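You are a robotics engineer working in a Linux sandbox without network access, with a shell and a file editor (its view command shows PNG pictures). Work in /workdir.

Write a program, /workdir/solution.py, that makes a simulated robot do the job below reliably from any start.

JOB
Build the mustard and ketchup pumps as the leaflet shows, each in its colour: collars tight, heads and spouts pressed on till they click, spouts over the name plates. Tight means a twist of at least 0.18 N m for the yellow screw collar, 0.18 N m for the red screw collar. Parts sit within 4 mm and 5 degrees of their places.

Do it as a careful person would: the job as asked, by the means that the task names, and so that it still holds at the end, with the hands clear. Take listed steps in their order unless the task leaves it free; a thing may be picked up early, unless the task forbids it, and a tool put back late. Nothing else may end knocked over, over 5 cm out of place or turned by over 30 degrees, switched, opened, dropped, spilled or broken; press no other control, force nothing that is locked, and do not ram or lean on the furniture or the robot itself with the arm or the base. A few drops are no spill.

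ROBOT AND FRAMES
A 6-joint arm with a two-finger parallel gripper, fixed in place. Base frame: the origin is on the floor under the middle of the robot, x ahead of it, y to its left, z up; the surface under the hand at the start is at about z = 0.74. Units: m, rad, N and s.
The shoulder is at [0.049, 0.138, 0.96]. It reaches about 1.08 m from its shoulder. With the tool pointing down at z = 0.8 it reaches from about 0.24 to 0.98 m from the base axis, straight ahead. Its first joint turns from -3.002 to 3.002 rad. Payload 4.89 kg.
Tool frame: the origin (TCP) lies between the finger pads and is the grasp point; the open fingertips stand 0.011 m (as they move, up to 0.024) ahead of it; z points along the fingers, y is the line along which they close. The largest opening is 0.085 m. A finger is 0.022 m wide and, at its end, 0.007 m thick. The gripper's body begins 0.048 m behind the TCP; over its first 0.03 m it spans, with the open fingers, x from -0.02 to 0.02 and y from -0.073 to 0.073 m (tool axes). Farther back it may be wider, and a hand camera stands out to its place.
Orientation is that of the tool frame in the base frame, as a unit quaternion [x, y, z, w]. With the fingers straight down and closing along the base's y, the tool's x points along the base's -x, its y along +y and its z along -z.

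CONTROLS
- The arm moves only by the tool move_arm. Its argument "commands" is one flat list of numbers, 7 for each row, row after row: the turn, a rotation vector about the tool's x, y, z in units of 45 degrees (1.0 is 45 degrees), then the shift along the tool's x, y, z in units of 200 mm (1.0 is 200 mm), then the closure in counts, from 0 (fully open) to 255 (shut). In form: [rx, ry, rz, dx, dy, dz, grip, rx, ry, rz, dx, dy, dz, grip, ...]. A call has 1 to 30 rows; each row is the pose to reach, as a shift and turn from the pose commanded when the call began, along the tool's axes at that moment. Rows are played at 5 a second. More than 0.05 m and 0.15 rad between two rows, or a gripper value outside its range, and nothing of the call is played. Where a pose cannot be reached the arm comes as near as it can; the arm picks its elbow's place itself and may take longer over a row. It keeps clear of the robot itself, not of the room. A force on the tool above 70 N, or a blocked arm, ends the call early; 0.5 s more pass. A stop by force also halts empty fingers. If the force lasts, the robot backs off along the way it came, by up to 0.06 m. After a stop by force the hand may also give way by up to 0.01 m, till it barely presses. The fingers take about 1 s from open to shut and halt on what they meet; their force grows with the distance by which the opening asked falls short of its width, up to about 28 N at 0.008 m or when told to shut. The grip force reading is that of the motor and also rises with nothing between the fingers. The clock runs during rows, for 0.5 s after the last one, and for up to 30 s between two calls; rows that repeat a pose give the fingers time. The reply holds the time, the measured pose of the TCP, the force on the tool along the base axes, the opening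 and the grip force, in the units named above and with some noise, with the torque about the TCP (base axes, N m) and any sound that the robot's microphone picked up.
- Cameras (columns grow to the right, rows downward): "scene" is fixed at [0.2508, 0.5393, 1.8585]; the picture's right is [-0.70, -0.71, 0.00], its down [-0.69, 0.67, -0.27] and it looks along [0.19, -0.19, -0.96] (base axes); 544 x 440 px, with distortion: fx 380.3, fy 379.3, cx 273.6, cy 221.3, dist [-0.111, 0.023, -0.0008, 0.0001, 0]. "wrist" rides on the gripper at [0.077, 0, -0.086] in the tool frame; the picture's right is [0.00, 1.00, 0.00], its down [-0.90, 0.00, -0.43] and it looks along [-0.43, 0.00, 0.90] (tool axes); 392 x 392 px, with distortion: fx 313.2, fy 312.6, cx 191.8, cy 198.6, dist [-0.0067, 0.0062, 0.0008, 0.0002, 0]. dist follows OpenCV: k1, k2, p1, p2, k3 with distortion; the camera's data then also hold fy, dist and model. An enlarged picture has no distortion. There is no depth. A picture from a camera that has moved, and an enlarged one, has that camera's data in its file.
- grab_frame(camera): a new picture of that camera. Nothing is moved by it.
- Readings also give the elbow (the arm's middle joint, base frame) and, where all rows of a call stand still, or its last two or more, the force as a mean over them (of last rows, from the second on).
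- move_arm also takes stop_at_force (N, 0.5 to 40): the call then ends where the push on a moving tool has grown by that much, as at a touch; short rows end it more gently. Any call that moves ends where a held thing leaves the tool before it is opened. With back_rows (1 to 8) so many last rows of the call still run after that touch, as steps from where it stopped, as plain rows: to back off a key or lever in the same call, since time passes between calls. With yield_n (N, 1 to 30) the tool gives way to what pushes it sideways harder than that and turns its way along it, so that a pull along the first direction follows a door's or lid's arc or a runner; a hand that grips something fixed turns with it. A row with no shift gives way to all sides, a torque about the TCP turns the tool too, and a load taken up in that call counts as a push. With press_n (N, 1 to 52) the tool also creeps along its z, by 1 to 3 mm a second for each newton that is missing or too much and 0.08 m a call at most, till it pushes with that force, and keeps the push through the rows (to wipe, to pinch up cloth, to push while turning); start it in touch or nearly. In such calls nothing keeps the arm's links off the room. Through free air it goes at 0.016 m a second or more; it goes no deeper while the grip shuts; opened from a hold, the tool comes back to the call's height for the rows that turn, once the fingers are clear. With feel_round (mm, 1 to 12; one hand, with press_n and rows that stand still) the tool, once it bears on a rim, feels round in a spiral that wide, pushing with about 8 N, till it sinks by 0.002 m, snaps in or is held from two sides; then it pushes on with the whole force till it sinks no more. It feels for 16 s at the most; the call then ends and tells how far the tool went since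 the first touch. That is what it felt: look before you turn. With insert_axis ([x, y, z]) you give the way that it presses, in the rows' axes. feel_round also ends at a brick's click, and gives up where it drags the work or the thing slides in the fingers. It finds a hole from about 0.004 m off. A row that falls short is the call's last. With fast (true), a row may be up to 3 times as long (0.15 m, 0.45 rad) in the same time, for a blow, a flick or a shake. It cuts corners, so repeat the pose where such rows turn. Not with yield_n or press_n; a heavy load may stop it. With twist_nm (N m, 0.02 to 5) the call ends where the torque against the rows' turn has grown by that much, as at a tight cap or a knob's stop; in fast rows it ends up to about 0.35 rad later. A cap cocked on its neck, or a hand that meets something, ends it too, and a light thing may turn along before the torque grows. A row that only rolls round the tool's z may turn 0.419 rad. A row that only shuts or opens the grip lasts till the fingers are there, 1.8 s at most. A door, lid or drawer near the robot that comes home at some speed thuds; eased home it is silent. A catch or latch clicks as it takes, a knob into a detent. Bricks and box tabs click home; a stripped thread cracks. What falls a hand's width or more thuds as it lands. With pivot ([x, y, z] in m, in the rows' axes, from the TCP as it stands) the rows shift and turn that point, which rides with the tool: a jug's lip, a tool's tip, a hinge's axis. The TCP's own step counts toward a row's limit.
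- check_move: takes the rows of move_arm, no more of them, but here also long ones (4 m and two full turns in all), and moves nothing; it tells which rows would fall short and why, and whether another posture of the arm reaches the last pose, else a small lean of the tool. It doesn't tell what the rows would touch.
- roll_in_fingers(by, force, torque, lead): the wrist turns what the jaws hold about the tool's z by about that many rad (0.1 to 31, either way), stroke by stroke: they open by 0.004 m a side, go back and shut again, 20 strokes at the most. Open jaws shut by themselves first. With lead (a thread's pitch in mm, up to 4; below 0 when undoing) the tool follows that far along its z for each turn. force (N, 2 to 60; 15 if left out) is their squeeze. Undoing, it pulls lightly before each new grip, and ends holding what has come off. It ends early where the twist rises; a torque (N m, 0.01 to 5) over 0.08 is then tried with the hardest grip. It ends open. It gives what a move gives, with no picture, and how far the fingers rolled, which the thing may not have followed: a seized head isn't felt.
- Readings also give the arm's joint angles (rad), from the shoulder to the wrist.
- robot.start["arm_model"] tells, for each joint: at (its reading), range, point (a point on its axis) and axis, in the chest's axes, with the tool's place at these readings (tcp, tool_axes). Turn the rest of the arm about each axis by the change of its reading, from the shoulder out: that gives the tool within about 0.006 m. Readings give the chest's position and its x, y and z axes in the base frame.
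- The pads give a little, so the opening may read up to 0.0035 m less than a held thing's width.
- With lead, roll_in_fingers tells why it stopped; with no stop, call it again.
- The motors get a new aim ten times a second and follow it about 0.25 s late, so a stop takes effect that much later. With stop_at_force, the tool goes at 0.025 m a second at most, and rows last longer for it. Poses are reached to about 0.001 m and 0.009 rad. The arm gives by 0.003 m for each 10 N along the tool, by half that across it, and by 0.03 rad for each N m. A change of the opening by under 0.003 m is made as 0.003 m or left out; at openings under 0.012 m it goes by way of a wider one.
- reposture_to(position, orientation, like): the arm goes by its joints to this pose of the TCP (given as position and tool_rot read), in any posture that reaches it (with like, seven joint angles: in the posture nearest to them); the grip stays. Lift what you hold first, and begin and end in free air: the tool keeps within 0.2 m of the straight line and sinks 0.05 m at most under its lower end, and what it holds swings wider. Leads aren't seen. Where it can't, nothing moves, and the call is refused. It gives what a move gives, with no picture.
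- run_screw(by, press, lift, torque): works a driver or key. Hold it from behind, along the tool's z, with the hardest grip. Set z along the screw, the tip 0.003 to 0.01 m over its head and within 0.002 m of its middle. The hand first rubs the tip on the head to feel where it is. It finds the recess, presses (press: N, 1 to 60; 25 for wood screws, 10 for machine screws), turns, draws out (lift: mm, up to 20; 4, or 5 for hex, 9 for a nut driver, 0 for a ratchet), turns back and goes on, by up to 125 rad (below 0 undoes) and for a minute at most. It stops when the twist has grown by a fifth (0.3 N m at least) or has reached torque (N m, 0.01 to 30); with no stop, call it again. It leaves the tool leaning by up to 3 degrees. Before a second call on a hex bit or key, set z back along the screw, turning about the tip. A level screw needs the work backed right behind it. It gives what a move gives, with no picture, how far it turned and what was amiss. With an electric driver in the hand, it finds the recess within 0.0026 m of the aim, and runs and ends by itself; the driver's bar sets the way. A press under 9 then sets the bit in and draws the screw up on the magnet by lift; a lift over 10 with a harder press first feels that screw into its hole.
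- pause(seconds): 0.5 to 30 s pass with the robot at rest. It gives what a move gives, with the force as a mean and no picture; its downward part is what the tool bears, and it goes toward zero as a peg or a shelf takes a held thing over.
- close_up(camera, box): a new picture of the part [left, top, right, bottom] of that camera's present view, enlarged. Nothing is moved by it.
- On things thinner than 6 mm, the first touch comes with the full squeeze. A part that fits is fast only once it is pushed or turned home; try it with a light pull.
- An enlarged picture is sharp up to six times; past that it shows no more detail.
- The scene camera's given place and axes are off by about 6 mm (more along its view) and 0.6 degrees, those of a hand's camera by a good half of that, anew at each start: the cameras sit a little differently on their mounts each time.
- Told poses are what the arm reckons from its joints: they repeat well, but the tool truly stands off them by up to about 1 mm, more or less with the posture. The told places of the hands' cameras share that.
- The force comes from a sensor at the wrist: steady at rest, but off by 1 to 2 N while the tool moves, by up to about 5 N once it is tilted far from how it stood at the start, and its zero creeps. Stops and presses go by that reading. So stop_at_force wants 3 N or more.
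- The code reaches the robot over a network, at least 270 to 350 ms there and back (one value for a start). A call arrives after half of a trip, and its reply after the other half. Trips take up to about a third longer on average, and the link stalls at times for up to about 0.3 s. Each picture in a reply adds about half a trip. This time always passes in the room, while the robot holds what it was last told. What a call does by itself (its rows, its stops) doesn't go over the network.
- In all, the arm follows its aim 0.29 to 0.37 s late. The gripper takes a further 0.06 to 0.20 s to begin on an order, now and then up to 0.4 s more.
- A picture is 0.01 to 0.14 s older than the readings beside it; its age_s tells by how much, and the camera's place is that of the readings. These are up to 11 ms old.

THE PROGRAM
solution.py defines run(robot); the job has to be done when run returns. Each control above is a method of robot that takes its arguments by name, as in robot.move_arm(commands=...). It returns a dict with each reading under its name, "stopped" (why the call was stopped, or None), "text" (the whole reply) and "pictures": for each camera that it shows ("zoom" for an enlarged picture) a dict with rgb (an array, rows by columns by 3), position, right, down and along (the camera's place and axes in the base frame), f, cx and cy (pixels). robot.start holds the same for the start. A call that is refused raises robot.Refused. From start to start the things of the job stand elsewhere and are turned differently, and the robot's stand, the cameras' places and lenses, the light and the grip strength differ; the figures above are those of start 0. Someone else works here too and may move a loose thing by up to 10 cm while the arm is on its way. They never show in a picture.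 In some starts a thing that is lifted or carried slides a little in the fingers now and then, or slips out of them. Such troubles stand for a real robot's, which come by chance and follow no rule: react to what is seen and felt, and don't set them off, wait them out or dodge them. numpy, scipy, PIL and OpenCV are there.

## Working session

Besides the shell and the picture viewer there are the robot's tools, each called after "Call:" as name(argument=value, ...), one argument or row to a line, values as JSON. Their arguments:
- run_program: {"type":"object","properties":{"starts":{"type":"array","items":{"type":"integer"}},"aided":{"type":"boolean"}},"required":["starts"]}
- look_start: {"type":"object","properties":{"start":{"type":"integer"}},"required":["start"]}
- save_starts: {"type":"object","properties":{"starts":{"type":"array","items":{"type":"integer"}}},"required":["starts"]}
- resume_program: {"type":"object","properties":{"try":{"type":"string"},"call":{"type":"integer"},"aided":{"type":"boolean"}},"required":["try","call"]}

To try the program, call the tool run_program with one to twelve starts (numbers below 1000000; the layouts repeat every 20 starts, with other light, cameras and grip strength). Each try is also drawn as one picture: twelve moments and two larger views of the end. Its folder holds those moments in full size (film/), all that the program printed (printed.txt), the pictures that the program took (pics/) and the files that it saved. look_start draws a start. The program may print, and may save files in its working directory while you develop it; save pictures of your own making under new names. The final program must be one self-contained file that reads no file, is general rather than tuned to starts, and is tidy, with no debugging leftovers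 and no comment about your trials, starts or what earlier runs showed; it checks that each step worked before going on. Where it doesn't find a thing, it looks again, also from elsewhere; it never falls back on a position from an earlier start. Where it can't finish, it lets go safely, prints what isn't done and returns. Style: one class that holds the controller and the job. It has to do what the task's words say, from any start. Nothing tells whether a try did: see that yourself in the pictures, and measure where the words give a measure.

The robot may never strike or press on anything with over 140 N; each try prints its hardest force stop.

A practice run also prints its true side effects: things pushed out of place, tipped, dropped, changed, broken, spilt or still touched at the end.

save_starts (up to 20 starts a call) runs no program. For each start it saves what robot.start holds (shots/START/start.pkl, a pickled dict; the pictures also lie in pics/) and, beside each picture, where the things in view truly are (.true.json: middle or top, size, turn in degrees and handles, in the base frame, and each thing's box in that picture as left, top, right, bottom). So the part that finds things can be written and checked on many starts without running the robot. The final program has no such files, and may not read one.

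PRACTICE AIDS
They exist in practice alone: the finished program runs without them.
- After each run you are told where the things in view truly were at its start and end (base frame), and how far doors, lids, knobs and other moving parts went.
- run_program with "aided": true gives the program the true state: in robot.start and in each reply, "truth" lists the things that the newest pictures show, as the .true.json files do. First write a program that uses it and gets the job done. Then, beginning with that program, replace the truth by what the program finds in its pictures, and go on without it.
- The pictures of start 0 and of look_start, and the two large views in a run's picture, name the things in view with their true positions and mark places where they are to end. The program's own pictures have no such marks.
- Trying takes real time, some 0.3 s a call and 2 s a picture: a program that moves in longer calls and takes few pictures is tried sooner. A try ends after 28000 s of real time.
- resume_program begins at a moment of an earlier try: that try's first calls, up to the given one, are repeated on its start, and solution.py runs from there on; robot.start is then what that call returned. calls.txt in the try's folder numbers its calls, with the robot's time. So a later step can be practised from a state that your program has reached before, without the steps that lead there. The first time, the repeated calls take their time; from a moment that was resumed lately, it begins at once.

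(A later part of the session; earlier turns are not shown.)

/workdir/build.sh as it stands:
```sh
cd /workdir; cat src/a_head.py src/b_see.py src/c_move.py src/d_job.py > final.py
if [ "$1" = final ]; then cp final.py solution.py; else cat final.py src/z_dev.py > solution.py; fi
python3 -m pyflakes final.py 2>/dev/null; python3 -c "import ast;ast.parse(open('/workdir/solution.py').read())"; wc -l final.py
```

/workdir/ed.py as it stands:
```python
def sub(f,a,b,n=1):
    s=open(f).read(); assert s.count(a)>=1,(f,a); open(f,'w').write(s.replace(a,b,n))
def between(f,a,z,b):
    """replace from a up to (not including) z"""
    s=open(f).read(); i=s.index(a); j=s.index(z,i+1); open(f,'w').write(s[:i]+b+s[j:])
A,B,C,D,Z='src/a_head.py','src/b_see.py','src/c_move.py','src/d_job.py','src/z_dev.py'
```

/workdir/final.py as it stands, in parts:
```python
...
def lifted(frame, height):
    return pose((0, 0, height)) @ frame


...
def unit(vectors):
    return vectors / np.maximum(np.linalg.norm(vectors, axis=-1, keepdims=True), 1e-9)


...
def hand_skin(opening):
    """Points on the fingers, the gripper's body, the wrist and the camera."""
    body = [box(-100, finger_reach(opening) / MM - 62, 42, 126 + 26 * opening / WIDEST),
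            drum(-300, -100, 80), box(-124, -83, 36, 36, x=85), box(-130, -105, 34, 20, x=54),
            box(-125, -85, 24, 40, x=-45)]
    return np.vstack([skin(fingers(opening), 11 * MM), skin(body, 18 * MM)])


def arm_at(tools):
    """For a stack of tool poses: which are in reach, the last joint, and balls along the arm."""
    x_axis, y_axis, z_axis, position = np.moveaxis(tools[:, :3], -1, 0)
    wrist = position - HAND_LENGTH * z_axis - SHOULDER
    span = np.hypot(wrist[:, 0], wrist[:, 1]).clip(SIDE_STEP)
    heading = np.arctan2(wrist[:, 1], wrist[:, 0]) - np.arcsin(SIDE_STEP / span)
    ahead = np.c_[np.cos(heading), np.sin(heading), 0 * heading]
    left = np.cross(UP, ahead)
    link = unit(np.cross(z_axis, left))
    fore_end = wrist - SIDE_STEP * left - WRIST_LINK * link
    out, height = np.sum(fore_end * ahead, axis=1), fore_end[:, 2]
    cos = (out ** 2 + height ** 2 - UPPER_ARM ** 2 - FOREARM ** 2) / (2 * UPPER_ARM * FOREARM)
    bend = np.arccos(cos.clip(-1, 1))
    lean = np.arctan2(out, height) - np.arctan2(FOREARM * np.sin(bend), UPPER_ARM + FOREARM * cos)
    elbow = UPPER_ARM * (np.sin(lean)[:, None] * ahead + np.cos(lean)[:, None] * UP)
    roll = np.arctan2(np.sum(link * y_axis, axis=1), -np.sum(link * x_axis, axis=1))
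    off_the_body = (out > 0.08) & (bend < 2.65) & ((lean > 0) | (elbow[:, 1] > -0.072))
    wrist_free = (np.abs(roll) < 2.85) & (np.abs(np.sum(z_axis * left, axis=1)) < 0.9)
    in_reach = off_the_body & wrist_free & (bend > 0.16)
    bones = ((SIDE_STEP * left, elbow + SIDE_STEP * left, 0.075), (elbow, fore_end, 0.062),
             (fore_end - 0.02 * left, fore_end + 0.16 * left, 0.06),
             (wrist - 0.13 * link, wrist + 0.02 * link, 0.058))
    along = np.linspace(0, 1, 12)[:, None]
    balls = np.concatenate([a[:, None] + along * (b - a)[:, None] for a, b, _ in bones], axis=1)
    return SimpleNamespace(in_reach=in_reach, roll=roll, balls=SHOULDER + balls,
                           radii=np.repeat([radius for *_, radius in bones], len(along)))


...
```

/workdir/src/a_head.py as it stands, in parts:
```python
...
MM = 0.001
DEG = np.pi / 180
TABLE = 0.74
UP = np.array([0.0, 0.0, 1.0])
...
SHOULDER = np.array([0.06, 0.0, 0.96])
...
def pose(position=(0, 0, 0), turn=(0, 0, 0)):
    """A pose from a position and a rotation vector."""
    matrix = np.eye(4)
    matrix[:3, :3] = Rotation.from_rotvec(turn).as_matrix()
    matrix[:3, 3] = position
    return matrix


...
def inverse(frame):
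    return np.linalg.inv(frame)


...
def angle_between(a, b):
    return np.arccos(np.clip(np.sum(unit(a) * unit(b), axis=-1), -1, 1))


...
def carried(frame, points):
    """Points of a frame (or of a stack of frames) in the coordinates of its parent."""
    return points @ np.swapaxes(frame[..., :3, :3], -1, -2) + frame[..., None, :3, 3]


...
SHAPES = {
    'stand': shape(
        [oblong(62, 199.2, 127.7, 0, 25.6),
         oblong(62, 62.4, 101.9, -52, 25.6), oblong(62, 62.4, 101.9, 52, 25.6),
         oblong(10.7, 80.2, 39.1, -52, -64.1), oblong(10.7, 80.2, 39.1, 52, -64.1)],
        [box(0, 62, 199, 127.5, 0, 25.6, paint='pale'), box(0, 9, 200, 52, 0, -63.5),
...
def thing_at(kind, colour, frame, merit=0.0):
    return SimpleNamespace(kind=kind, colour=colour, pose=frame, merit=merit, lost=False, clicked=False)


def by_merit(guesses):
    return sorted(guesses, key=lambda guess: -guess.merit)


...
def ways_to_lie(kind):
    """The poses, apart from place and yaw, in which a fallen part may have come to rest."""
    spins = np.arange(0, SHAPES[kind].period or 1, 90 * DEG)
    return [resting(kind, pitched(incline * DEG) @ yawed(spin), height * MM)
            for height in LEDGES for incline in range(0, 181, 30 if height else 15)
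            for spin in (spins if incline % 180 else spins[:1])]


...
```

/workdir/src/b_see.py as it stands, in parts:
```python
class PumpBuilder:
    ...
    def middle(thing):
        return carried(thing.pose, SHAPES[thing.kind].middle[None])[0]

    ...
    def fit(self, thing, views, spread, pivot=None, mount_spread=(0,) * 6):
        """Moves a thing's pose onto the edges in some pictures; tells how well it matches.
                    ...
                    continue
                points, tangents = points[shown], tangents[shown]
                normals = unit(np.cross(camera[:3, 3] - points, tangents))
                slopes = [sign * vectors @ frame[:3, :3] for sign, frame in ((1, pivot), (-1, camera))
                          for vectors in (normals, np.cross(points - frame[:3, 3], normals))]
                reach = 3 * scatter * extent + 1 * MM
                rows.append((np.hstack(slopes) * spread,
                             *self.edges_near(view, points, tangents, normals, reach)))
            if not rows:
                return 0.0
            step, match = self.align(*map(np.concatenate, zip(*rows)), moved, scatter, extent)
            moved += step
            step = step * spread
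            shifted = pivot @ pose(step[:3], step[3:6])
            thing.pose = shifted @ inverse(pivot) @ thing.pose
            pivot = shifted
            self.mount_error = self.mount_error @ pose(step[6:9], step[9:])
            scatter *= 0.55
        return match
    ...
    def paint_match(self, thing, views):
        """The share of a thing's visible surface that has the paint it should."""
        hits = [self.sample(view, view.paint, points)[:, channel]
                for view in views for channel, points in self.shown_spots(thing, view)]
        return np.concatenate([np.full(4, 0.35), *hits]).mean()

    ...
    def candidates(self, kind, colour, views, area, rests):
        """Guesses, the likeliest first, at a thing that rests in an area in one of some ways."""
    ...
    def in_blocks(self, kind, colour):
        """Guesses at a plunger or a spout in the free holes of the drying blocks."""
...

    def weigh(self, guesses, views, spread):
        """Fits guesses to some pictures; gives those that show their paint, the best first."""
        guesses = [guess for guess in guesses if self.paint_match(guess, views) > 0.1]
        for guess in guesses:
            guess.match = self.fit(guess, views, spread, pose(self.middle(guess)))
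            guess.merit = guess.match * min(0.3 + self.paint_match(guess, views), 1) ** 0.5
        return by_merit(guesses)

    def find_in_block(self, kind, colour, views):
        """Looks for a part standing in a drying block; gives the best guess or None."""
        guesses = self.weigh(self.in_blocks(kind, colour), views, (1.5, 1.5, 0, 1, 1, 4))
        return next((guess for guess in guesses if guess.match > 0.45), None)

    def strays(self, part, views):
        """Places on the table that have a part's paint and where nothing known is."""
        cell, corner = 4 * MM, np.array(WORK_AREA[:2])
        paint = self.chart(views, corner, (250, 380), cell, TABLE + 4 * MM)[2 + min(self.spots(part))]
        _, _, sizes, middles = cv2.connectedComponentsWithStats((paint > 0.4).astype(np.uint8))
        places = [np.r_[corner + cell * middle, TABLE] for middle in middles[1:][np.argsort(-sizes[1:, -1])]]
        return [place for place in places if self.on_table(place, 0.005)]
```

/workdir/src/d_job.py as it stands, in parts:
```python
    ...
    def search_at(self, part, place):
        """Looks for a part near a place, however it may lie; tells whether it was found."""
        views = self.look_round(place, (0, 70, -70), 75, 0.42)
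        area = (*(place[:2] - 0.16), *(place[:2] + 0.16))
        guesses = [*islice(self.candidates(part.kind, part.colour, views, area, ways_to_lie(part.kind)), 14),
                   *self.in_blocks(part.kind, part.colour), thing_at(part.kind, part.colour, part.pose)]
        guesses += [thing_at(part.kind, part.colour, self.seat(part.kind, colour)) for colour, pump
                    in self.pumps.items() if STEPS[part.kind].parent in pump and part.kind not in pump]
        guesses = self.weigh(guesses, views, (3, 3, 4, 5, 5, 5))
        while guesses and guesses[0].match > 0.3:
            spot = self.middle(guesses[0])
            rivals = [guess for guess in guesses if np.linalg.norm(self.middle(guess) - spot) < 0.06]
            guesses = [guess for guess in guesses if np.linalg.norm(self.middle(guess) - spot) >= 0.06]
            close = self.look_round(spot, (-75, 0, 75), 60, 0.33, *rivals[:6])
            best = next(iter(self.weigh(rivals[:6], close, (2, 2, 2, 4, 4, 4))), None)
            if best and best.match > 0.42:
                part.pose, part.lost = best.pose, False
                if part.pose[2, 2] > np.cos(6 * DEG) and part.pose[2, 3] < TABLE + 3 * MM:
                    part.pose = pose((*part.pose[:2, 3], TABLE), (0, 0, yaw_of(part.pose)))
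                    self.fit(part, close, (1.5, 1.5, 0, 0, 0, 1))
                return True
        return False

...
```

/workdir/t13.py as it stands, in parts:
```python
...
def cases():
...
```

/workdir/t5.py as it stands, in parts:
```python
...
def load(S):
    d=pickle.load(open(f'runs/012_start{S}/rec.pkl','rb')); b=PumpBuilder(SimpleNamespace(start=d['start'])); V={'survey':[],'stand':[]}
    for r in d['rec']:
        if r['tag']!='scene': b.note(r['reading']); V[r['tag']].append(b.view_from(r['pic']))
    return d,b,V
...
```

```bash
cd /workdir && grep -B6 -A2 "did not get there" runs/023_start3/log.txt | cut -c1-330; cat > e6.py <<'E'
from ed import *
between(B,"    def weigh(","    def strays(",'''    def weigh(self, guesses, views, spread):
        """Fits guesses to some pictures; gives those that differ, by the edges that bear them out."""
        guesses = [guess for guess in guesses if self.paint_match(guess, views) > 0.1]
        for guess in guesses:
            guess.match = self.fit(guess, views, spread, pose(self.middle(guess)))
            guess.paint = self.paint_match(guess, views)
            likelihood = 1.15 if guess.pose[2, 2] > 0.99 else 1
            sunk = TABLE - carried(guess.pose, SHAPES[guess.kind].skin)[:, 2].min()
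            guess.merit = (guess.seen * (guess.match - 0.2) * min(0.4 + guess.paint, 1) * likelihood
                           * np.interp(sunk, (2 * MM, 8 * MM), (1, 0.5)))
        kept = []
        for guess in by_merit(guesses):
            if not any(self.alike(guess, other) for other in kept):
                kept.append(guess)
        return kept

    def alike(self, one, other):
        """Whether two guesses at a thing come to the same."""
        change = inverse(one.pose) @ other.pose
        return (np.linalg.norm(self.middle(one) - self.middle(other)) < 6 * MM and change[2, 2] > 0.98
                and (SHAPES[one.kind].period < 2 * np.pi or change[0, 0] > 0.95))

    def find_in_block(self, kind, colour, views):
        """Looks for a part standing in a drying block; gives the best guess or None."""
        guesses = self.weigh(self.in_blocks(kind, colour), views, (1.5, 1.5, 0, 1, 1, 4))
        return max((guess for guess in guesses if guess.match > 0.45), default=None,
                   key=lambda guess: guess.match * min(guess.paint, 0.3))

''')
sub(B,'''            if not rows:
                return 0.0
''','''            thing.seen = sum(len(row[0]) for row in rows)
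            if not rows:
                return 0.0
''')
between(D,"        guesses = [*islice(self.candidates(part.kind","        guesses += [thing_at(part.kind, part.colour, self.seat",'''        found = list(self.candidates(part.kind, part.colour, views, area, ways_to_lie(part.kind)))
        guesses = [thing_at(part.kind, part.colour, part.pose), *self.in_blocks(part.kind, part.colour)]
        for low, high, most in ((0.99, 2, 3), (0.3, 0.99, 5), (-0.3, 0.3, 8), (-0.9, -0.3, 4), (-2, -0.9, 3)):
            guesses += [guess for guess in found if low <= guess.pose[2, 2] < high][:most]
''')
E
python3 e6.py; sh build.sh; cat > t14.py <<'E'
# replays recorded searches with the present program
from t13 import *
import time
for run,R,b,t,u,wide,close in cases():
    V=[wide,close]; b.look_round=lambda *a:V.pop(0) if V else []; t.lost=True; t.pose=pose((0,0,.1))@t.pose; t0=time.time(); W=b.weigh; L=[]
    def weigh(*a): r=W(*a); L.append(' '.join(f'{g.merit:.0f}/{g.match:.2f}@{angle_between(g.pose[:3,2],UP)/DEG:.0f}' for g in r[:3])); return r
    b.weigh=weigh; ok=b.search_at(t,np.r_[np.array(u['centre'][:2])+.03,TABLE]); del b.weigh
    print(run[-6:],t.kind,ok,'true',u['tilt'],f'got {angle_between(t.pose[:3,2],UP)/DEG:.0f}',(b.middle(t)-u['centre'])*1000,f'{time.time()-t0:.0f}s',L[-1],flush=True)
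E
(python3 t14.py 022_start2 023_start6 > o.txt & python3 t14.py 023_start2 023_start3 > o2.txt; wait; cat o.txt o2.txt)
```

```text
[206 499s 676r] NOTE search_at plate [0.62 0.49 0.74] True 0.39/0.00 at [629, 522, 753] inc 180 truth_err [-0.58  0.87 -2.29] yaw -180.0 tilt 179.8/0
[206 499s 681r] NOTE shift plate
[206 499s 685r]  hold cost 4.50 centre [ 0.  0. 13.] tilt 55 roll -1.81 at [0.619, 0.529, 0.762]
[212 520s 695r]   fit plate v53 m=0.65 paint=0.90  d [-1.15  0.7  -0.03] [-0.14 -0.01 -0.01] truth_err [-1.73  1.58 -2.31] yaw -180.0 tilt 179.9/0 
[215 525s 698r]   fit plate v54 m=0.66 paint=0.86  d [-0.24 -0.22 -0.08] [-0.03  0.12  0.02] truth_err [-1.97  1.36 -2.4 ] yaw -179.9 tilt 180.0/0 
[218 531s 702r]    reply move_arm stopped:  heard: None F [0.8, 1.0, -0.3] p [0.6005, 0.4953, 0.8123] w 0.058 ["out of reach, approached as far as the arm can: row 3 (row 3: the arm would meet the robot's body; short by 0.021 m and 0.052 rad)"]
[218 531s 702r] TROUBLE RuntimeError: the arm did not get there (None)
[218 531s 702r]  set_down [0.63 0.52 0.77]
[221 537s 707r]    reply move_arm stopped: stopped in row 11: the force on the tool changed by as much  heard: None F [1.0, 0.3, 1.7] p [0.618, 0.5289, 0.7623] w 0.058 
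1306 final.py
Still running in the background as job /tmp/bash_jobs.1000/62ea3bbde21f (pid 4515).
```

```bash
cd /workdir && cat > t15.py <<'E'
import glob
exec(open('final.py').read().replace("return SimpleNamespace(in_reach=in_reach,","return SimpleNamespace(lean=lean,bend=bend,heading=heading,elbow=elbow,link=link,ahead=ahead,left=left,fore_end=fore_end,in_reach=in_reach,"))
import pickle
np.set_printoptions(precision=2,suppress=True,linewidth=200)
def info(T):
    a=arm_at(T[None]); z=T[:3,2]; fore=unit(a.fore_end[0]-a.elbow[0])
    # wrist-1 angle between forearm and link, wrist-2 angle
    q4=np.arctan2(np.cross(fore,a.link[0])@a.left[0],fore@a.link[0]); q5=np.arcsin(z@a.left[0])
    hand=carried(T,hand_skin(.06)); seg=a.balls[0,12:24]; d=np.linalg.norm(hand[:,None]-seg,axis=2)[hand_skin(.06)[:,2]>-.2].min()
    return np.array([angle_between(z,-UP)/DEG,a.heading[0],a.lean[0],a.bend[0],q4,q5,a.roll[0],d*100,*a.elbow[0],*a.fore_end[0]])
rows=[]
for f in glob.glob('runs/02[23]*/rec.pkl'):
    for i,p in enumerate(pickle.load(open(f,'rb'))['pics']): rows.append((f[5:15],i,info(p['tool']),p['tool']))
bad=[r for r in rows if r[0]=='023_start3' and r[1]==54][0]
print('tilt head lean bend q4 q5 roll handgap elbow fore_end'); print(bad[2]); print(info(lifted(bad[3],.045)))
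A=np.array([r[2] for r in rows]); print(A.min(0)); print(A.max(0))
for r in sorted(rows,key=lambda r:-r[2][0])[:24:2]: print(r[0],r[1],r[2])
E
python3 t15.py; grep -n "" runs/023_start3/calls.txt | sed -n 218,220p | cut -c1-400; sed -n 1,40p base.py
```

```text
tilt head lean bend q4 q5 roll handgap elbow fore_end
[55.16  0.84  1.07  1.32 -1.01 -0.95 -1.81  6.29  0.25  0.28  0.21  0.43  0.48 -0.08]
[55.16  0.84  0.99  1.33 -0.95 -0.95 -1.81  6.29  0.24  0.26  0.23  0.43  0.48 -0.03]
[ 0.   -1.09 -0.63  0.23 -1.88 -0.96 -2.68  3.76 -0.2  -0.29  0.09  0.1  -0.57 -0.13]
[55.35  1.26  1.35  2.63  0.66  0.8   2.83 18.25  0.36  0.38  0.42  0.65  0.74  0.44]
023_start6 100 [55.35  1.21  1.01  1.13 -0.22 -0.92 -1.15  4.34  0.13  0.34  0.23  0.25  0.65  0.02]
023_start5 67 [55.32 -0.83  1.19  0.66  0.66  0.26  0.19 15.5   0.27 -0.29  0.16  0.52 -0.57  0.05]
023_start3 55 [55.21  0.9   1.    1.33 -0.89 -0.96 -1.72  6.43  0.22  0.28  0.23  0.4   0.5  -0.04]
023_start3 57 [55.21  0.84  0.99  1.33 -0.96 -0.95 -1.82  6.28  0.24  0.26  0.23  0.43  0.48 -0.03]
023_start3 53 [55.16  0.89  1.01  1.33 -0.89 -0.96 -1.72  6.45  0.23  0.28  0.23  0.4   0.5  -0.04]
023_start2 40 [55.15  1.18  1.07  1.22 -1.1  -0.91 -2.05  6.6   0.14  0.34  0.21  0.26  0.62 -0.05]
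023_start5 85 [55.09 -0.83  1.15  0.74  0.62  0.24  0.17 15.37  0.26 -0.29  0.17  0.51 -0.56  0.05]
023_start2 81 [55.06  1.13  1.13  0.83  0.31 -0.73 -0.69  4.77  0.16  0.35  0.18  0.32  0.68  0.03]
023_start3 92 [55.01  0.64  1.    1.13  0.34 -0.39 -0.29 10.05  0.29  0.21  0.23  0.55  0.41  0.02]
023_start6 64 [54.93  1.24  1.24  0.61  0.36 -0.78 -0.75  4.29  0.13  0.38  0.14  0.25  0.74  0.03]
023_start6 66 [54.93  1.2   1.13  0.8   0.24 -0.8  -0.8   4.07  0.14  0.36  0.18  0.27  0.7   0.04]
023_start5 68 [54.89 -0.82  1.11  0.91  0.48  0.28  0.2  15.58  0.26 -0.28  0.19  0.5  -0.53  0.02]
218:218 531.3 s move_arm
219:219 532.7 s move_arm
220:220 533.9 s move_arm
import numpy as np, pickle, os, time, cv2
from scipy.spatial.transform import Rotation as Rot
np.set_printoptions(precision=4, suppress=True, linewidth=200)
def down(yaw):
    """tool down; yaw 0: camera on the robot's side"""
    return Rot.from_euler('z', yaw).as_matrix() @ np.diag([-1., 1, -1])
class Dev:
    def __init__(s, robot):
        s.r = robot; s.last = robot.start; s.grip = 0; s.sync(); s.truth = {}
        s.note(robot.start)
    def note(s, r):
        for t in r.get('truth', []):
            s.truth.setdefault(t['name'], [])
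            L = s.truth[t['name']]
            L[:] = [u for u in L if np.linalg.norm(np.subtract(u['centre'], t['centre'])) > 0.03 and t['name'] in ('sauce well','pump barrel','drying block')] + [t]
    def sync(s):
        s.p = np.array(s.last['position']); s.R = Rot.from_quat(s.last['tool_rot']).as_matrix()
    def rows(s, p, R, grip, step=0.045, astep=0.14):
        d = s.R.T @ (p - s.p); w = Rot.from_matrix(s.R.T @ R).as_rotvec()
        n = int(max(1, np.ceil(np.linalg.norm(d)/step), np.ceil(np.linalg.norm(w)/astep)))
        return n, d, w
    def go(s, p=None, R=None, grip=None, step=0.045, hold=0, show=False, **kw):
        p = s.p if p is None else np.array(p, float); R = s.R if R is None else R
        if grip is not None: s.grip = grip
        while True:
            n, d, w = s.rows(p, R, grip, step)
            m = min(n, 30 - hold)
            c = []
            for k in list(range(1, m+1)) + [m]*hold:
                c += list(w*k/n/(np.pi/4)) + list(d*k/n/0.2) + [s.grip]
            r = s.r.move_arm(commands=[float(x) for x in c], **kw); s.last = r; s.note(r)
            s.p = s.p + s.R @ d*m/n; s.R = s.R @ Rot.from_rotvec(w*m/n).as_matrix()
            if show: print('  >>', r['text'].replace('\n', ' | '))
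            if 'out of reach' in r['text']: raise RuntimeError(r['text'])
            if r['stopped']:
                if not show: print('stopped', r['stopped'])
                s.sync(); return r
            if m == n: return r
    def aim(s, target, yaw, pitch, dist):
        """camera at dist from target, looking along heading yaw, pitch below horizontal"""
```

```bash
cd /workdir && cat >> t15.py <<'E'
print('--')
def gaps(T):
    a=arm_at(T[None]); seg=SHOULDER+a.elbow[0]+np.linspace(0,1,60)[:,None]*(a.fore_end[0]-a.elbow[0])
    P=carried(T,np.array([[0,0,-.2],[0,0,-.14],[0,0,-.08],[0,0,0],[.085,0,-.104],[0,.06,-.05],[0,-.06,-.05]]))
    return np.linalg.norm(P[:,None]-seg,axis=2).min(1)*100
print('bad',gaps(bad[3]),gaps(lifted(bad[3],.045)))
G=np.array([gaps(r[3]) for r in rows]); 
for k in (1,2,3,4): 
    for i in np.argsort(G[:,k])[:6:2]: print(k,rows[i][0],rows[i][1],G[i],rows[i][2][:7])
E
python3 t15.py | sed -n '/--/,$p'; cat o.txt o2.txt
```

```text
--
bad [14.34 12.7  13.75 18.38 12.34 11.29 20.11] [14.34 12.7  13.75 18.38 12.34 11.29 20.11]
1 023_start3 55 [14.32 12.65 13.67 18.29 11.65 11.44 19.89] [55.21  0.9   1.    1.33 -0.89 -0.96 -1.72]
1 023_start3 54 [14.34 12.7  13.75 18.38 12.34 11.29 20.11] [55.16  0.84  1.07  1.32 -1.01 -0.95 -1.81]
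1 023_start3 57 [14.34 12.71 13.76 18.39 12.43 11.26 20.13] [55.21  0.84  0.99  1.33 -0.96 -0.95 -1.82]
2 023_start3 55 [14.32 12.65 13.67 18.29 11.65 11.44 19.89] [55.21  0.9   1.    1.33 -0.89 -0.96 -1.72]
2 023_start3 54 [14.34 12.7  13.75 18.38 12.34 11.29 20.11] [55.16  0.84  1.07  1.32 -1.01 -0.95 -1.81]
2 023_start3 57 [14.34 12.71 13.76 18.39 12.43 11.26 20.13] [55.21  0.84  0.99  1.33 -0.96 -0.95 -1.82]
3 023_start3 55 [14.32 12.65 13.67 18.29 11.65 11.44 19.89] [55.21  0.9   1.    1.33 -0.89 -0.96 -1.72]
3 023_start3 54 [14.34 12.7  13.75 18.38 12.34 11.29 20.11] [55.16  0.84  1.07  1.32 -1.01 -0.95 -1.81]
3 023_start3 57 [14.34 12.71 13.76 18.39 12.43 11.26 20.13] [55.21  0.84  0.99  1.33 -0.96 -0.95 -1.82]
4 023_start6 65 [14.71 13.69 15.18 20.    6.68 17.52 17.97] [54.93  1.2   1.19  0.81  0.18 -0.8  -0.8 ]
4 023_start6 98 [14.47 13.05 14.25 18.95  6.88 15.   18.44] [54.77  1.26  1.06  1.03 -0.13 -0.9  -1.07]
4 023_start2 82 [14.83 14.01 15.63 20.51  7.17 18.41 18.  ] [54.84  1.09  1.08  1.01  0.14 -0.76 -0.73]
start2 collar True true 90 got 90 [-0.31 -1.16  0.93] 28s 265/0.65@90 131/0.42@92 35/0.26@13
start2 collar True true 180 got 179 [-0.34 -1.52  0.29] 29s 186/0.55@179 43/0.27@15 38/0.28@18
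start2 head True true 90 got 90 [ 0.22 -0.78  0.53] 34s 214/0.74@90 59/0.32@168 52/0.31@122
start2 head True true 180 got 180 [-0.3  -0.54  0.59] 32s 208/0.60@180 58/0.51@2 30/0.32@129
start2 plate True true 90 got 90 [-1.36 -0.77  0.47] 79s 216/0.53@90 102/0.37@90 54/0.27@97
start2 well True true 90 got 90 [ 0.57 -0.25  0.39] 46s 170/0.53@90 138/0.50@180 129/0.44@90
start2 well True true 180 got 179 [ 0.16 -0.28  0.39] 45s 129/0.48@179 107/0.36@90 103/0.40@90
start6 well True true 0 got 0 [1.21 0.04 0.5 ] 52s 226/0.63@0 117/0.42@179 105/0.36@90
start6 plate True true 0 got 0 [ 2.38  0.04 -1.  ] 91s 385/0.58@1 274/0.67@180 259/0.48@0
start6 plate True true 167 got 167 [1.61 0.46 1.49] 70s 252/0.65@167 136/0.44@13 24/0.25@97
start6 plate True true 0 got 0 [ 2.24  0.46 -1.  ] 57s 309/0.51@0 246/0.62@180 213/0.42@1
start6 plate True true 167 got 167 [1.71 0.87 0.99] 53s 217/0.58@167 89/0.35@13 32/0.25@89
start2 plate True true 0 got 0 [-0.02 -1.16 -1.  ] 82s 376/0.58@1 286/0.71@180 261/0.48@1
start2 plate True true 167 got 167 [ 0.14 -1.82  1.61] 80s 233/0.62@167 119/0.40@13 33/0.32@157
start2 plate True true 0 got 0 [-0.39 -1.25 -1.  ] 75s 417/0.61@1 308/0.73@180 292/0.52@1
start2 plate True true 167 got 167 [-0.2  -0.84  1.47] 78s 230/0.61@167 130/0.44@13 15/0.26@158
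start2 plate True true 0 got 0 [-0.01 -1.38 -1.  ] 75s 324/0.52@1 257/0.64@180 231/0.44@1
start3 well True true 0 got 0 [-0.32  1.45  0.5 ] 55s 236/0.65@0 153/0.48@179 113/0.38@89
start3 well True true 0 got 0 [-0.05  1.5   0.5 ] 42s 268/0.71@1 135/0.46@179 106/0.37@91
start3 plate True true 0 got 0 [-0.7   1.17 -1.  ] 81s 371/0.58@1 259/0.68@180 236/0.44@1
```

```bash
cd /workdir && wc -l src/*.py && cat build.sh && cat src/a_head.py
```

```text
  332 src/a_head.py
  396 src/b_see.py
  152 src/c_move.py
  426 src/d_job.py
   75 src/z_dev.py
 1381 total
cd /workdir; cat src/a_head.py src/b_see.py src/c_move.py src/d_job.py > final.py
if [ "$1" = final ]; then cp final.py solution.py; else cat final.py src/z_dev.py > solution.py; fi
python3 -m pyflakes final.py 2>/dev/null; python3 -c "import ast;ast.parse(open('/workdir/solution.py').read())"; wc -l final.py
"""Builds the mustard and ketchup pumps on their stand, guided by the wrist camera.

Shapes and grips are listed in mm, in each thing's own frame (origin in the middle of its foot,
z up). Everything else is in metres and radians; poses are 4 x 4 matrices in the base frame.
"""
from functools import lru_cache, partial
from itertools import islice
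from types import SimpleNamespace

import cv2
import numpy as np
from scipy.spatial.transform import Rotation

MM = 0.001
DEG = np.pi / 180
TABLE = 0.74
UP = np.array([0.0, 0.0, 1.0])
WORK_AREA = (0.16, -0.60, 1.16, 0.92)
COLOURS = ('yellow', 'red')
PAINTS = ('yellow', 'red', 'wood', 'pale', 'table')

SHOULDER = np.array([0.06, 0.0, 0.96])
UPPER_ARM, FOREARM, SIDE_STEP, WRIST_LINK, HAND_LENGTH = 0.425, 0.392, 0.134, 0.1, 0.242
WIDEST = 85 * MM
STEEPEST = 66 * DEG
DOWNWARD = np.diag([-1.0, 1.0, -1.0, 1.0])


# ---------------------------------------------------------------------------------- geometry

def pose(position=(0, 0, 0), turn=(0, 0, 0)):
    """A pose from a position and a rotation vector."""
    matrix = np.eye(4)
    matrix[:3, :3] = Rotation.from_rotvec(turn).as_matrix()
    matrix[:3, 3] = position
    return matrix


def yawed(angle):
    return pose(turn=(0, 0, angle))


def pitched(angle):
    return pose(turn=(0, angle, 0))


def lifted(frame, height):
    return pose((0, 0, height)) @ frame


def backed(tool, distance):
    return tool @ pose((0, 0, -distance))


def inverse(frame):
    return np.linalg.inv(frame)


def turn_of(frame):
    return Rotation.from_matrix(frame[..., :3, :3]).as_rotvec()


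def yaw_of(frame):
    return np.arctan2(frame[1, 0], frame[0, 0])


def angle_between(a, b):
    return np.arccos(np.clip(np.sum(unit(a) * unit(b), axis=-1), -1, 1))


def unit(vectors):
    return vectors / np.maximum(np.linalg.norm(vectors, axis=-1, keepdims=True), 1e-9)


def carried(frame, points):
    """Points of a frame (or of a stack of frames) in the coordinates of its parent."""
    return points @ np.swapaxes(frame[..., :3, :3], -1, -2) + frame[..., None, :3, 3]


def ring(z, diameter, y=0):
    """Points and tangents of a level circle."""
    angle = np.linspace(0, 2 * np.pi, int(20 + diameter), endpoint=False)
    cos, sin, zero = np.cos(angle), np.sin(angle), 0 * angle
    return np.c_[diameter / 2 * cos, y + diameter / 2 * sin, z + zero, -sin, cos, zero]


def line(start, end):
    """Points and tangents of a straight edge, short of its corners."""
    way = np.subtract(end, start)
    length = np.linalg.norm(way)
    along = np.linspace(3 / length, 1 - 3 / length, int(2.3 * np.sqrt(length)))
    return np.c_[start + along[:, None] * way, np.tile(way / length, (len(along), 1))]


def outline(*corners):
    return np.vstack([line(a, b) for a, b in zip(corners, corners[1:] + corners[:1])])


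def oblong(z, width, length, x=0, y=0):
    return outline(*[(x + i * width / 2, y + j * length / 2, z)
                     for i, j in ((-1, -1), (1, -1), (1, 1), (-1, 1))])


def box(z0, z1, width, length, x=0, y=0, corner=0, paint=None):
    """An upright prism with rounded corners."""
    return SimpleNamespace(middle=np.array([x, y, (z0 + z1) / 2]) * MM, corner=corner * MM,
                           half=np.array([width, length, z1 - z0]) / 2 * MM, paint=paint)


def drum(z0, z1, diameter, y=0, paint=None):
    return box(z0, z1, diameter, diameter, 0, y, diameter / 2, paint)


def skin(solids, spacing):
    """Points spread over the surfaces of some solids."""
    points = []
    for solid in solids:
        steps = [np.linspace(-1, 1, int(np.ceil(2 * half / spacing)) + 1) for half in solid.half]
        grid = np.stack(np.meshgrid(*steps), axis=-1).reshape(-1, 3)
        grid = grid[np.abs(grid).max(axis=1) == 1] * solid.half
        straight = solid.half - (solid.corner, solid.corner, 0)
        core = np.clip(grid, -straight, straight)
        bulge = np.minimum(np.linalg.norm(grid - core, axis=1, keepdims=True), solid.corner)
        points.append(solid.middle + core + unit(grid - core) * bulge)
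    return np.vstack(points)


def distance_to(solids, frame, points):
    """Signed distance from points to the nearest of some solids."""
    local = (points - frame[:3, 3]) @ frame[:3, :3]
    nearest = np.inf
    for solid in solids:
        x, y, z = np.moveaxis(np.abs(local - solid.middle) - solid.half, -1, 0)
        x, y = x + solid.corner, y + solid.corner
        side = np.hypot(x.clip(0), y.clip(0)) + np.minimum(np.maximum(x, y), 0) - solid.corner
        whole = np.hypot(side.clip(0), z.clip(0)) + np.minimum(np.maximum(side, z), 0)
        nearest = np.minimum(nearest, whole)
    return nearest


# ---------------------------------------------------------------------------------- the things

def shape(edges, solids, tubes=(), period=2 * np.pi, soft_edges=()):
    """Edges and the flanks of tubes show in pictures; solids hide, collide and bear paint.

    The period is the turn after which the shape looks the same (0 for a round one). Soft edges
    are less exact, and used only when the thing has tipped over.
    """
    points = skin(solids, 8 * MM)
    low, high = points.min(axis=0), points.max(axis=0)
    return SimpleNamespace(edges=edges, soft_edges=soft_edges, solids=solids, tubes=tubes,
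                           period=period, skin=points, middle=(low + high) / 2,
                           radius=np.linalg.norm(high - low) / 2)


SHAPES = {
    'stand': shape(
        [oblong(62, 199.2, 127.7, 0, 25.6),
         oblong(62, 62.4, 101.9, -52, 25.6), oblong(62, 62.4, 101.9, 52, 25.6),
         oblong(10.7, 80.2, 39.1, -52, -64.1), oblong(10.7, 80.2, 39.1, 52, -64.1)],
        [box(0, 62, 199, 127.5, 0, 25.6, paint='pale'), box(0, 9, 200, 52, 0, -63.5),
         box(9, 10.7, 80, 39, -52, -64.1, paint='yellow'),
         box(9, 10.7, 80, 39, 52, -64.1, paint='red')]),
    'leaflet': shape(
        [outline((-210, -96, 0), (210, -96, 0), (210, 44, 263), (-210, 44, 263))],
        [box(z, z + 22, 420, 184 - 0.69 * z, 0, 2 + 0.165 * z, paint='pale')
         for z in range(0, 264, 22)]),
    'block': shape(
        [oblong(34, 219, 63)], [box(0, 34, 220, 64, paint='wood')], period=np.pi),
    'well': shape(
        [oblong(95, 56, 96), oblong(95, 51, 91)],
        [box(0, 95, 56, 96, corner=4, paint='pale')], period=np.pi,
        soft_edges=[oblong(0.8, 54.6, 94.6),
                    *(line((x, y, 0), (x, y, 95)) for x in (-27.2, 27.2) for y in (-47.2, 47.2))]),
    'plate': shape(
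        [oblong(18, 57.8, 97.9), ring(18, 11.5, -32), ring(30, 32, 20), ring(30, 28, 20),
         ring(28.5, 25, 20), oblong(8, 57.8, 97.9), ring(8, 11.5, -32), ring(8, 25, 20)],
        [box(8, 18, 58, 98, paint='own'), box(0, 8, 4, 88, -22), box(0, 8, 4, 88, 22),
         drum(18, 28, 33, 20)]),
    'barrel': shape(
        [ring(119, 30.5), ring(119, 23), ring(107.5, 32.6), ring(0, 24)],
        [drum(107.5, 116, 32.5, paint='pale'), drum(116, 119, 30.5, paint='pale'),
         drum(0, 107.5, 24)],
        [((0, 0, 3), (0, 0, 107), 24)], period=0),
    'plunger': shape(
        [ring(152, 5), ring(150, 10), ring(104, 17), ring(90, 17), ring(26, 17), ring(0, 17)],
        [drum(0, 26, 17, paint='own'), drum(26, 150, 10), drum(90, 104, 17, paint='own')],
        [((0, 0, 104), (0, 0, 150), 10), ((0, 0, 26), (0, 0, 87), 10),
         ((0, 0, 0), (0, 0, 26), 17), ((0, 0, 90), (0, 0, 104), 17)], period=0),
    'collar': shape(
        [ring(24, 39.7), ring(24, 11.3), ring(22.2, 44), ring(0, 44), ring(0, 38)],
        [drum(0, 22, 44, paint='own'), drum(22, 24, 39.7, paint='own')],
        [((0, 0, 0), (0, 0, 22), 44)], period=0),
    'head': shape(
        [ring(23.2, 35.3), ring(13, 35.3), ring(0, 22), ring(0, 14.3)],
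        [drum(13, 23, 35.3, paint='own'), drum(0, 13, 22, paint='own'),
         drum(23, 26, 25, paint='own')],
        [((0, 0, 13), (0, 0, 23), 35.3)], period=0),
    'spout': shape(
        [ring(25, 18), ring(49.5, 18)],
        [drum(25, 49.5, 18, paint='own'), drum(0, 72, 8.5), box(67.5, 76, 8.5, 44, 0, -22),
         box(54, 70, 8.5, 14, 0, -50)],
        [((0, 0, 25), (0, 0, 49.5), 18), ((0, -5, 71.7), (0, -43, 71.7), 8.6),
         ((0, -44, 68.5), (0, -53.5, 53), 8.6)]),
}

# Ways to take a part, the best first: the point between the pads, the width there, how far the
# fingertips pass that point, and the directions (degrees from the part's y) in which they close.
ALL_ROUND, ACROSS = range(0, 360, 15), (90, 270)
GRIPS = {
    'well': [((0, y, z), 56, 11, ACROSS) for z in (85, 48, 10) for y in (0, -14, 14, -38, 38)],
    'plate': [((0, y, 13), 58, depth, ACROSS) for depth in (4.5, 0) for y in (0, -14, 14, -30, 30)]
             + [((0, 20, 25), 33.5, depth, ALL_ROUND) for depth in (4.5, 0)],
    'barrel': [((0, 0, 113.5), 32.5, depth, ALL_ROUND) for depth in (4.5, 1)]
              + [((0, 0, z), 24, depth, ALL_ROUND) for z in (85, 55, 25) for depth in (8, 3)],
    'plunger': [((0, 0, 138), 10, 13, ALL_ROUND)]
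               + [((0, 0, z), 10, depth, ALL_ROUND) for z in (130, 58) for depth in (6, 2, -1, -3)],
    'collar': [((0, 0, 13), 44, depth, ALL_ROUND) for depth in (7, 2)],
    'head': [((0, 0, 18), 35.3, depth, ALL_ROUND) for depth in (9, 4, 0)]
            + [((0, 0, 6), 22, 4, ALL_ROUND)],
    'spout': [((0, 0, 41), 18, 8, ALL_ROUND)]
             + [((0, 0, 35), 18, depth, ALL_ROUND) for depth in (6, 2, -1, -3)],
}


def step(parent, mouth, seat, stroke, click=False):
    """A step of the leaflet: the part goes straight down at the mouth of its parent.

    The seat is the height of its foot over the table, the stroke how far above that it begins.
    """
    return SimpleNamespace(parent=parent, mouth=np.array(mouth) * MM, seat=TABLE + seat * MM,
                           stroke=stroke * MM, click=click)


STEPS = {
    'well': step('stand', (52, 25.6, 62), 10, 62),
    'plate': step('well', (0, 0, 95), 97, 18),
    'barrel': step('plate', (0, 20, 30), 19, 118),
    'plunger': step('barrel', (0, 0, 119), 23, 125),
    'collar': step('plunger', (0, 0, 152), 124.5, 60),
    'head': step('plunger', (0, 0, 152), 163, 22, click=True),
    'spout': step('plate', (0, -32, 18), 91, 34, click=True),
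}
TIGHT_COLLAR_SEAT = TABLE + 118 * MM
TIGHT_TWIST, THREAD_PITCH = 0.35, 3
LEDGES = (0, 34, 62, 115)
BLOCK_HOLES = {'plunger': [(0, 0, 6)], 'spout': [(-80, 0, 9), (80, 0, 9)]}


def thing_at(kind, colour, frame, merit=0.0):
    return SimpleNamespace(kind=kind, colour=colour, pose=frame, merit=merit, lost=False, clicked=False)


def by_merit(guesses):
    return sorted(guesses, key=lambda guess: -guess.merit)


def resting(kind, turn, height=0.0):
    """A thing so turned, with its middle over the origin and its lowest point at a height."""
    points = carried(turn, SHAPES[kind].skin)
    x, y, _ = carried(turn, SHAPES[kind].middle[None])[0]
    return pose((-x, -y, TABLE + height - points[:, 2].min())) @ turn


def ways_to_lie(kind):
    """The poses, apart from place and yaw, in which a fallen part may have come to rest."""
    spins = np.arange(0, SHAPES[kind].period or 1, 90 * DEG)
    return [resting(kind, pitched(incline * DEG) @ yawed(spin), height * MM)
            for height in LEDGES for incline in range(0, 181, 30 if height else 15)
            for spin in (spins if incline % 180 else spins[:1])]


def finger_reach(opening):
    """How far the fingertips stand ahead of the TCP."""
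    return np.interp(opening / MM, (18, 32, 45, 58, 72, 85), (24.1, 23.4, 21.8, 19.5, 16, 10.9)) * MM


def fingers(opening):
    """The solids of both fingers and their links, in the tool frame."""
    tip, half = finger_reach(opening) / MM, opening / MM / 2
    return [solid for side in (-1, 1) for solid in (
        box(tip - 40, tip, 22, 7, y=side * (half + 3.5)),
        box(tip - 44, tip - 6, 22, 14, y=side * (half + 7)),
        box(tip - 62, tip - 40, 30, 36, y=side * (half + 16)))]


@lru_cache
def hand_skin(opening):
    """Points on the fingers, the gripper's body, the wrist and the camera."""
    body = [box(-100, finger_reach(opening) / MM - 62, 42, 126 + 26 * opening / WIDEST),
            drum(-300, -100, 80), box(-124, -83, 36, 36, x=85), box(-130, -105, 34, 20, x=54),
            box(-125, -85, 24, 40, x=-45)]
    return np.vstack([skin(fingers(opening), 11 * MM), skin(body, 18 * MM)])


def arm_at(tools):
    """For a stack of tool poses: which are in reach, the last joint, and balls along the arm."""
    x_axis, y_axis, z_axis, position = np.moveaxis(tools[:, :3], -1, 0)
    wrist = position - HAND_LENGTH * z_axis - SHOULDER
    span = np.hypot(wrist[:, 0], wrist[:, 1]).clip(SIDE_STEP)
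    heading = np.arctan2(wrist[:, 1], wrist[:, 0]) - np.arcsin(SIDE_STEP / span)
    ahead = np.c_[np.cos(heading), np.sin(heading), 0 * heading]
    left = np.cross(UP, ahead)
    link = unit(np.cross(z_axis, left))
    fore_end = wrist - SIDE_STEP * left - WRIST_LINK * link
    out, height = np.sum(fore_end * ahead, axis=1), fore_end[:, 2]
    cos = (out ** 2 + height ** 2 - UPPER_ARM ** 2 - FOREARM ** 2) / (2 * UPPER_ARM * FOREARM)
    bend = np.arccos(cos.clip(-1, 1))
    lean = np.arctan2(out, height) - np.arctan2(FOREARM * np.sin(bend), UPPER_ARM + FOREARM * cos)
    elbow = UPPER_ARM * (np.sin(lean)[:, None] * ahead + np.cos(lean)[:, None] * UP)
    roll = np.arctan2(np.sum(link * y_axis, axis=1), -np.sum(link * x_axis, axis=1))
    off_the_body = (out > 0.08) & (bend < 2.65) & ((lean > 0) | (elbow[:, 1] > -0.072))
    wrist_free = (np.abs(roll) < 2.85) & (np.abs(np.sum(z_axis * left, axis=1)) < 0.9)
    in_reach = off_the_body & wrist_free & (bend > 0.16)
    bones = ((SIDE_STEP * left, elbow + SIDE_STEP * left, 0.075), (elbow, fore_end, 0.062),
             (fore_end - 0.02 * left, fore_end + 0.16 * left, 0.06),
             (wrist - 0.13 * link, wrist + 0.02 * link, 0.058))
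    along = np.linspace(0, 1, 12)[:, None]
    balls = np.concatenate([a[:, None] + along * (b - a)[:, None] for a, b, _ in bones], axis=1)
    return SimpleNamespace(in_reach=in_reach, roll=roll, balls=SHOULDER + balls,
                           radii=np.repeat([radius for *_, radius in bones], len(along)))


def paint_of(rgb):
    """Which pixels have which of the paints, one channel for each."""
    hue, saturation, _ = cv2.split(cv2.cvtColor(rgb, cv2.COLOR_RGB2HSV))
    greenish = (hue > 100) & (hue < 200) & (saturation > 0.1)
    return np.dstack([(hue < 72) & (saturation > np.interp(hue, (28, 30, 35, 38), (1, 0.6, 0.56, 0.3))),
                      ((hue < 22) | (hue > 335)) & (saturation > 0.25),
                      (hue > 22) & (hue < 48) & (saturation > 0.28) & (saturation < 0.66),
                      (saturation < 0.33) & ~greenish, greenish]).astype(np.float32)
```

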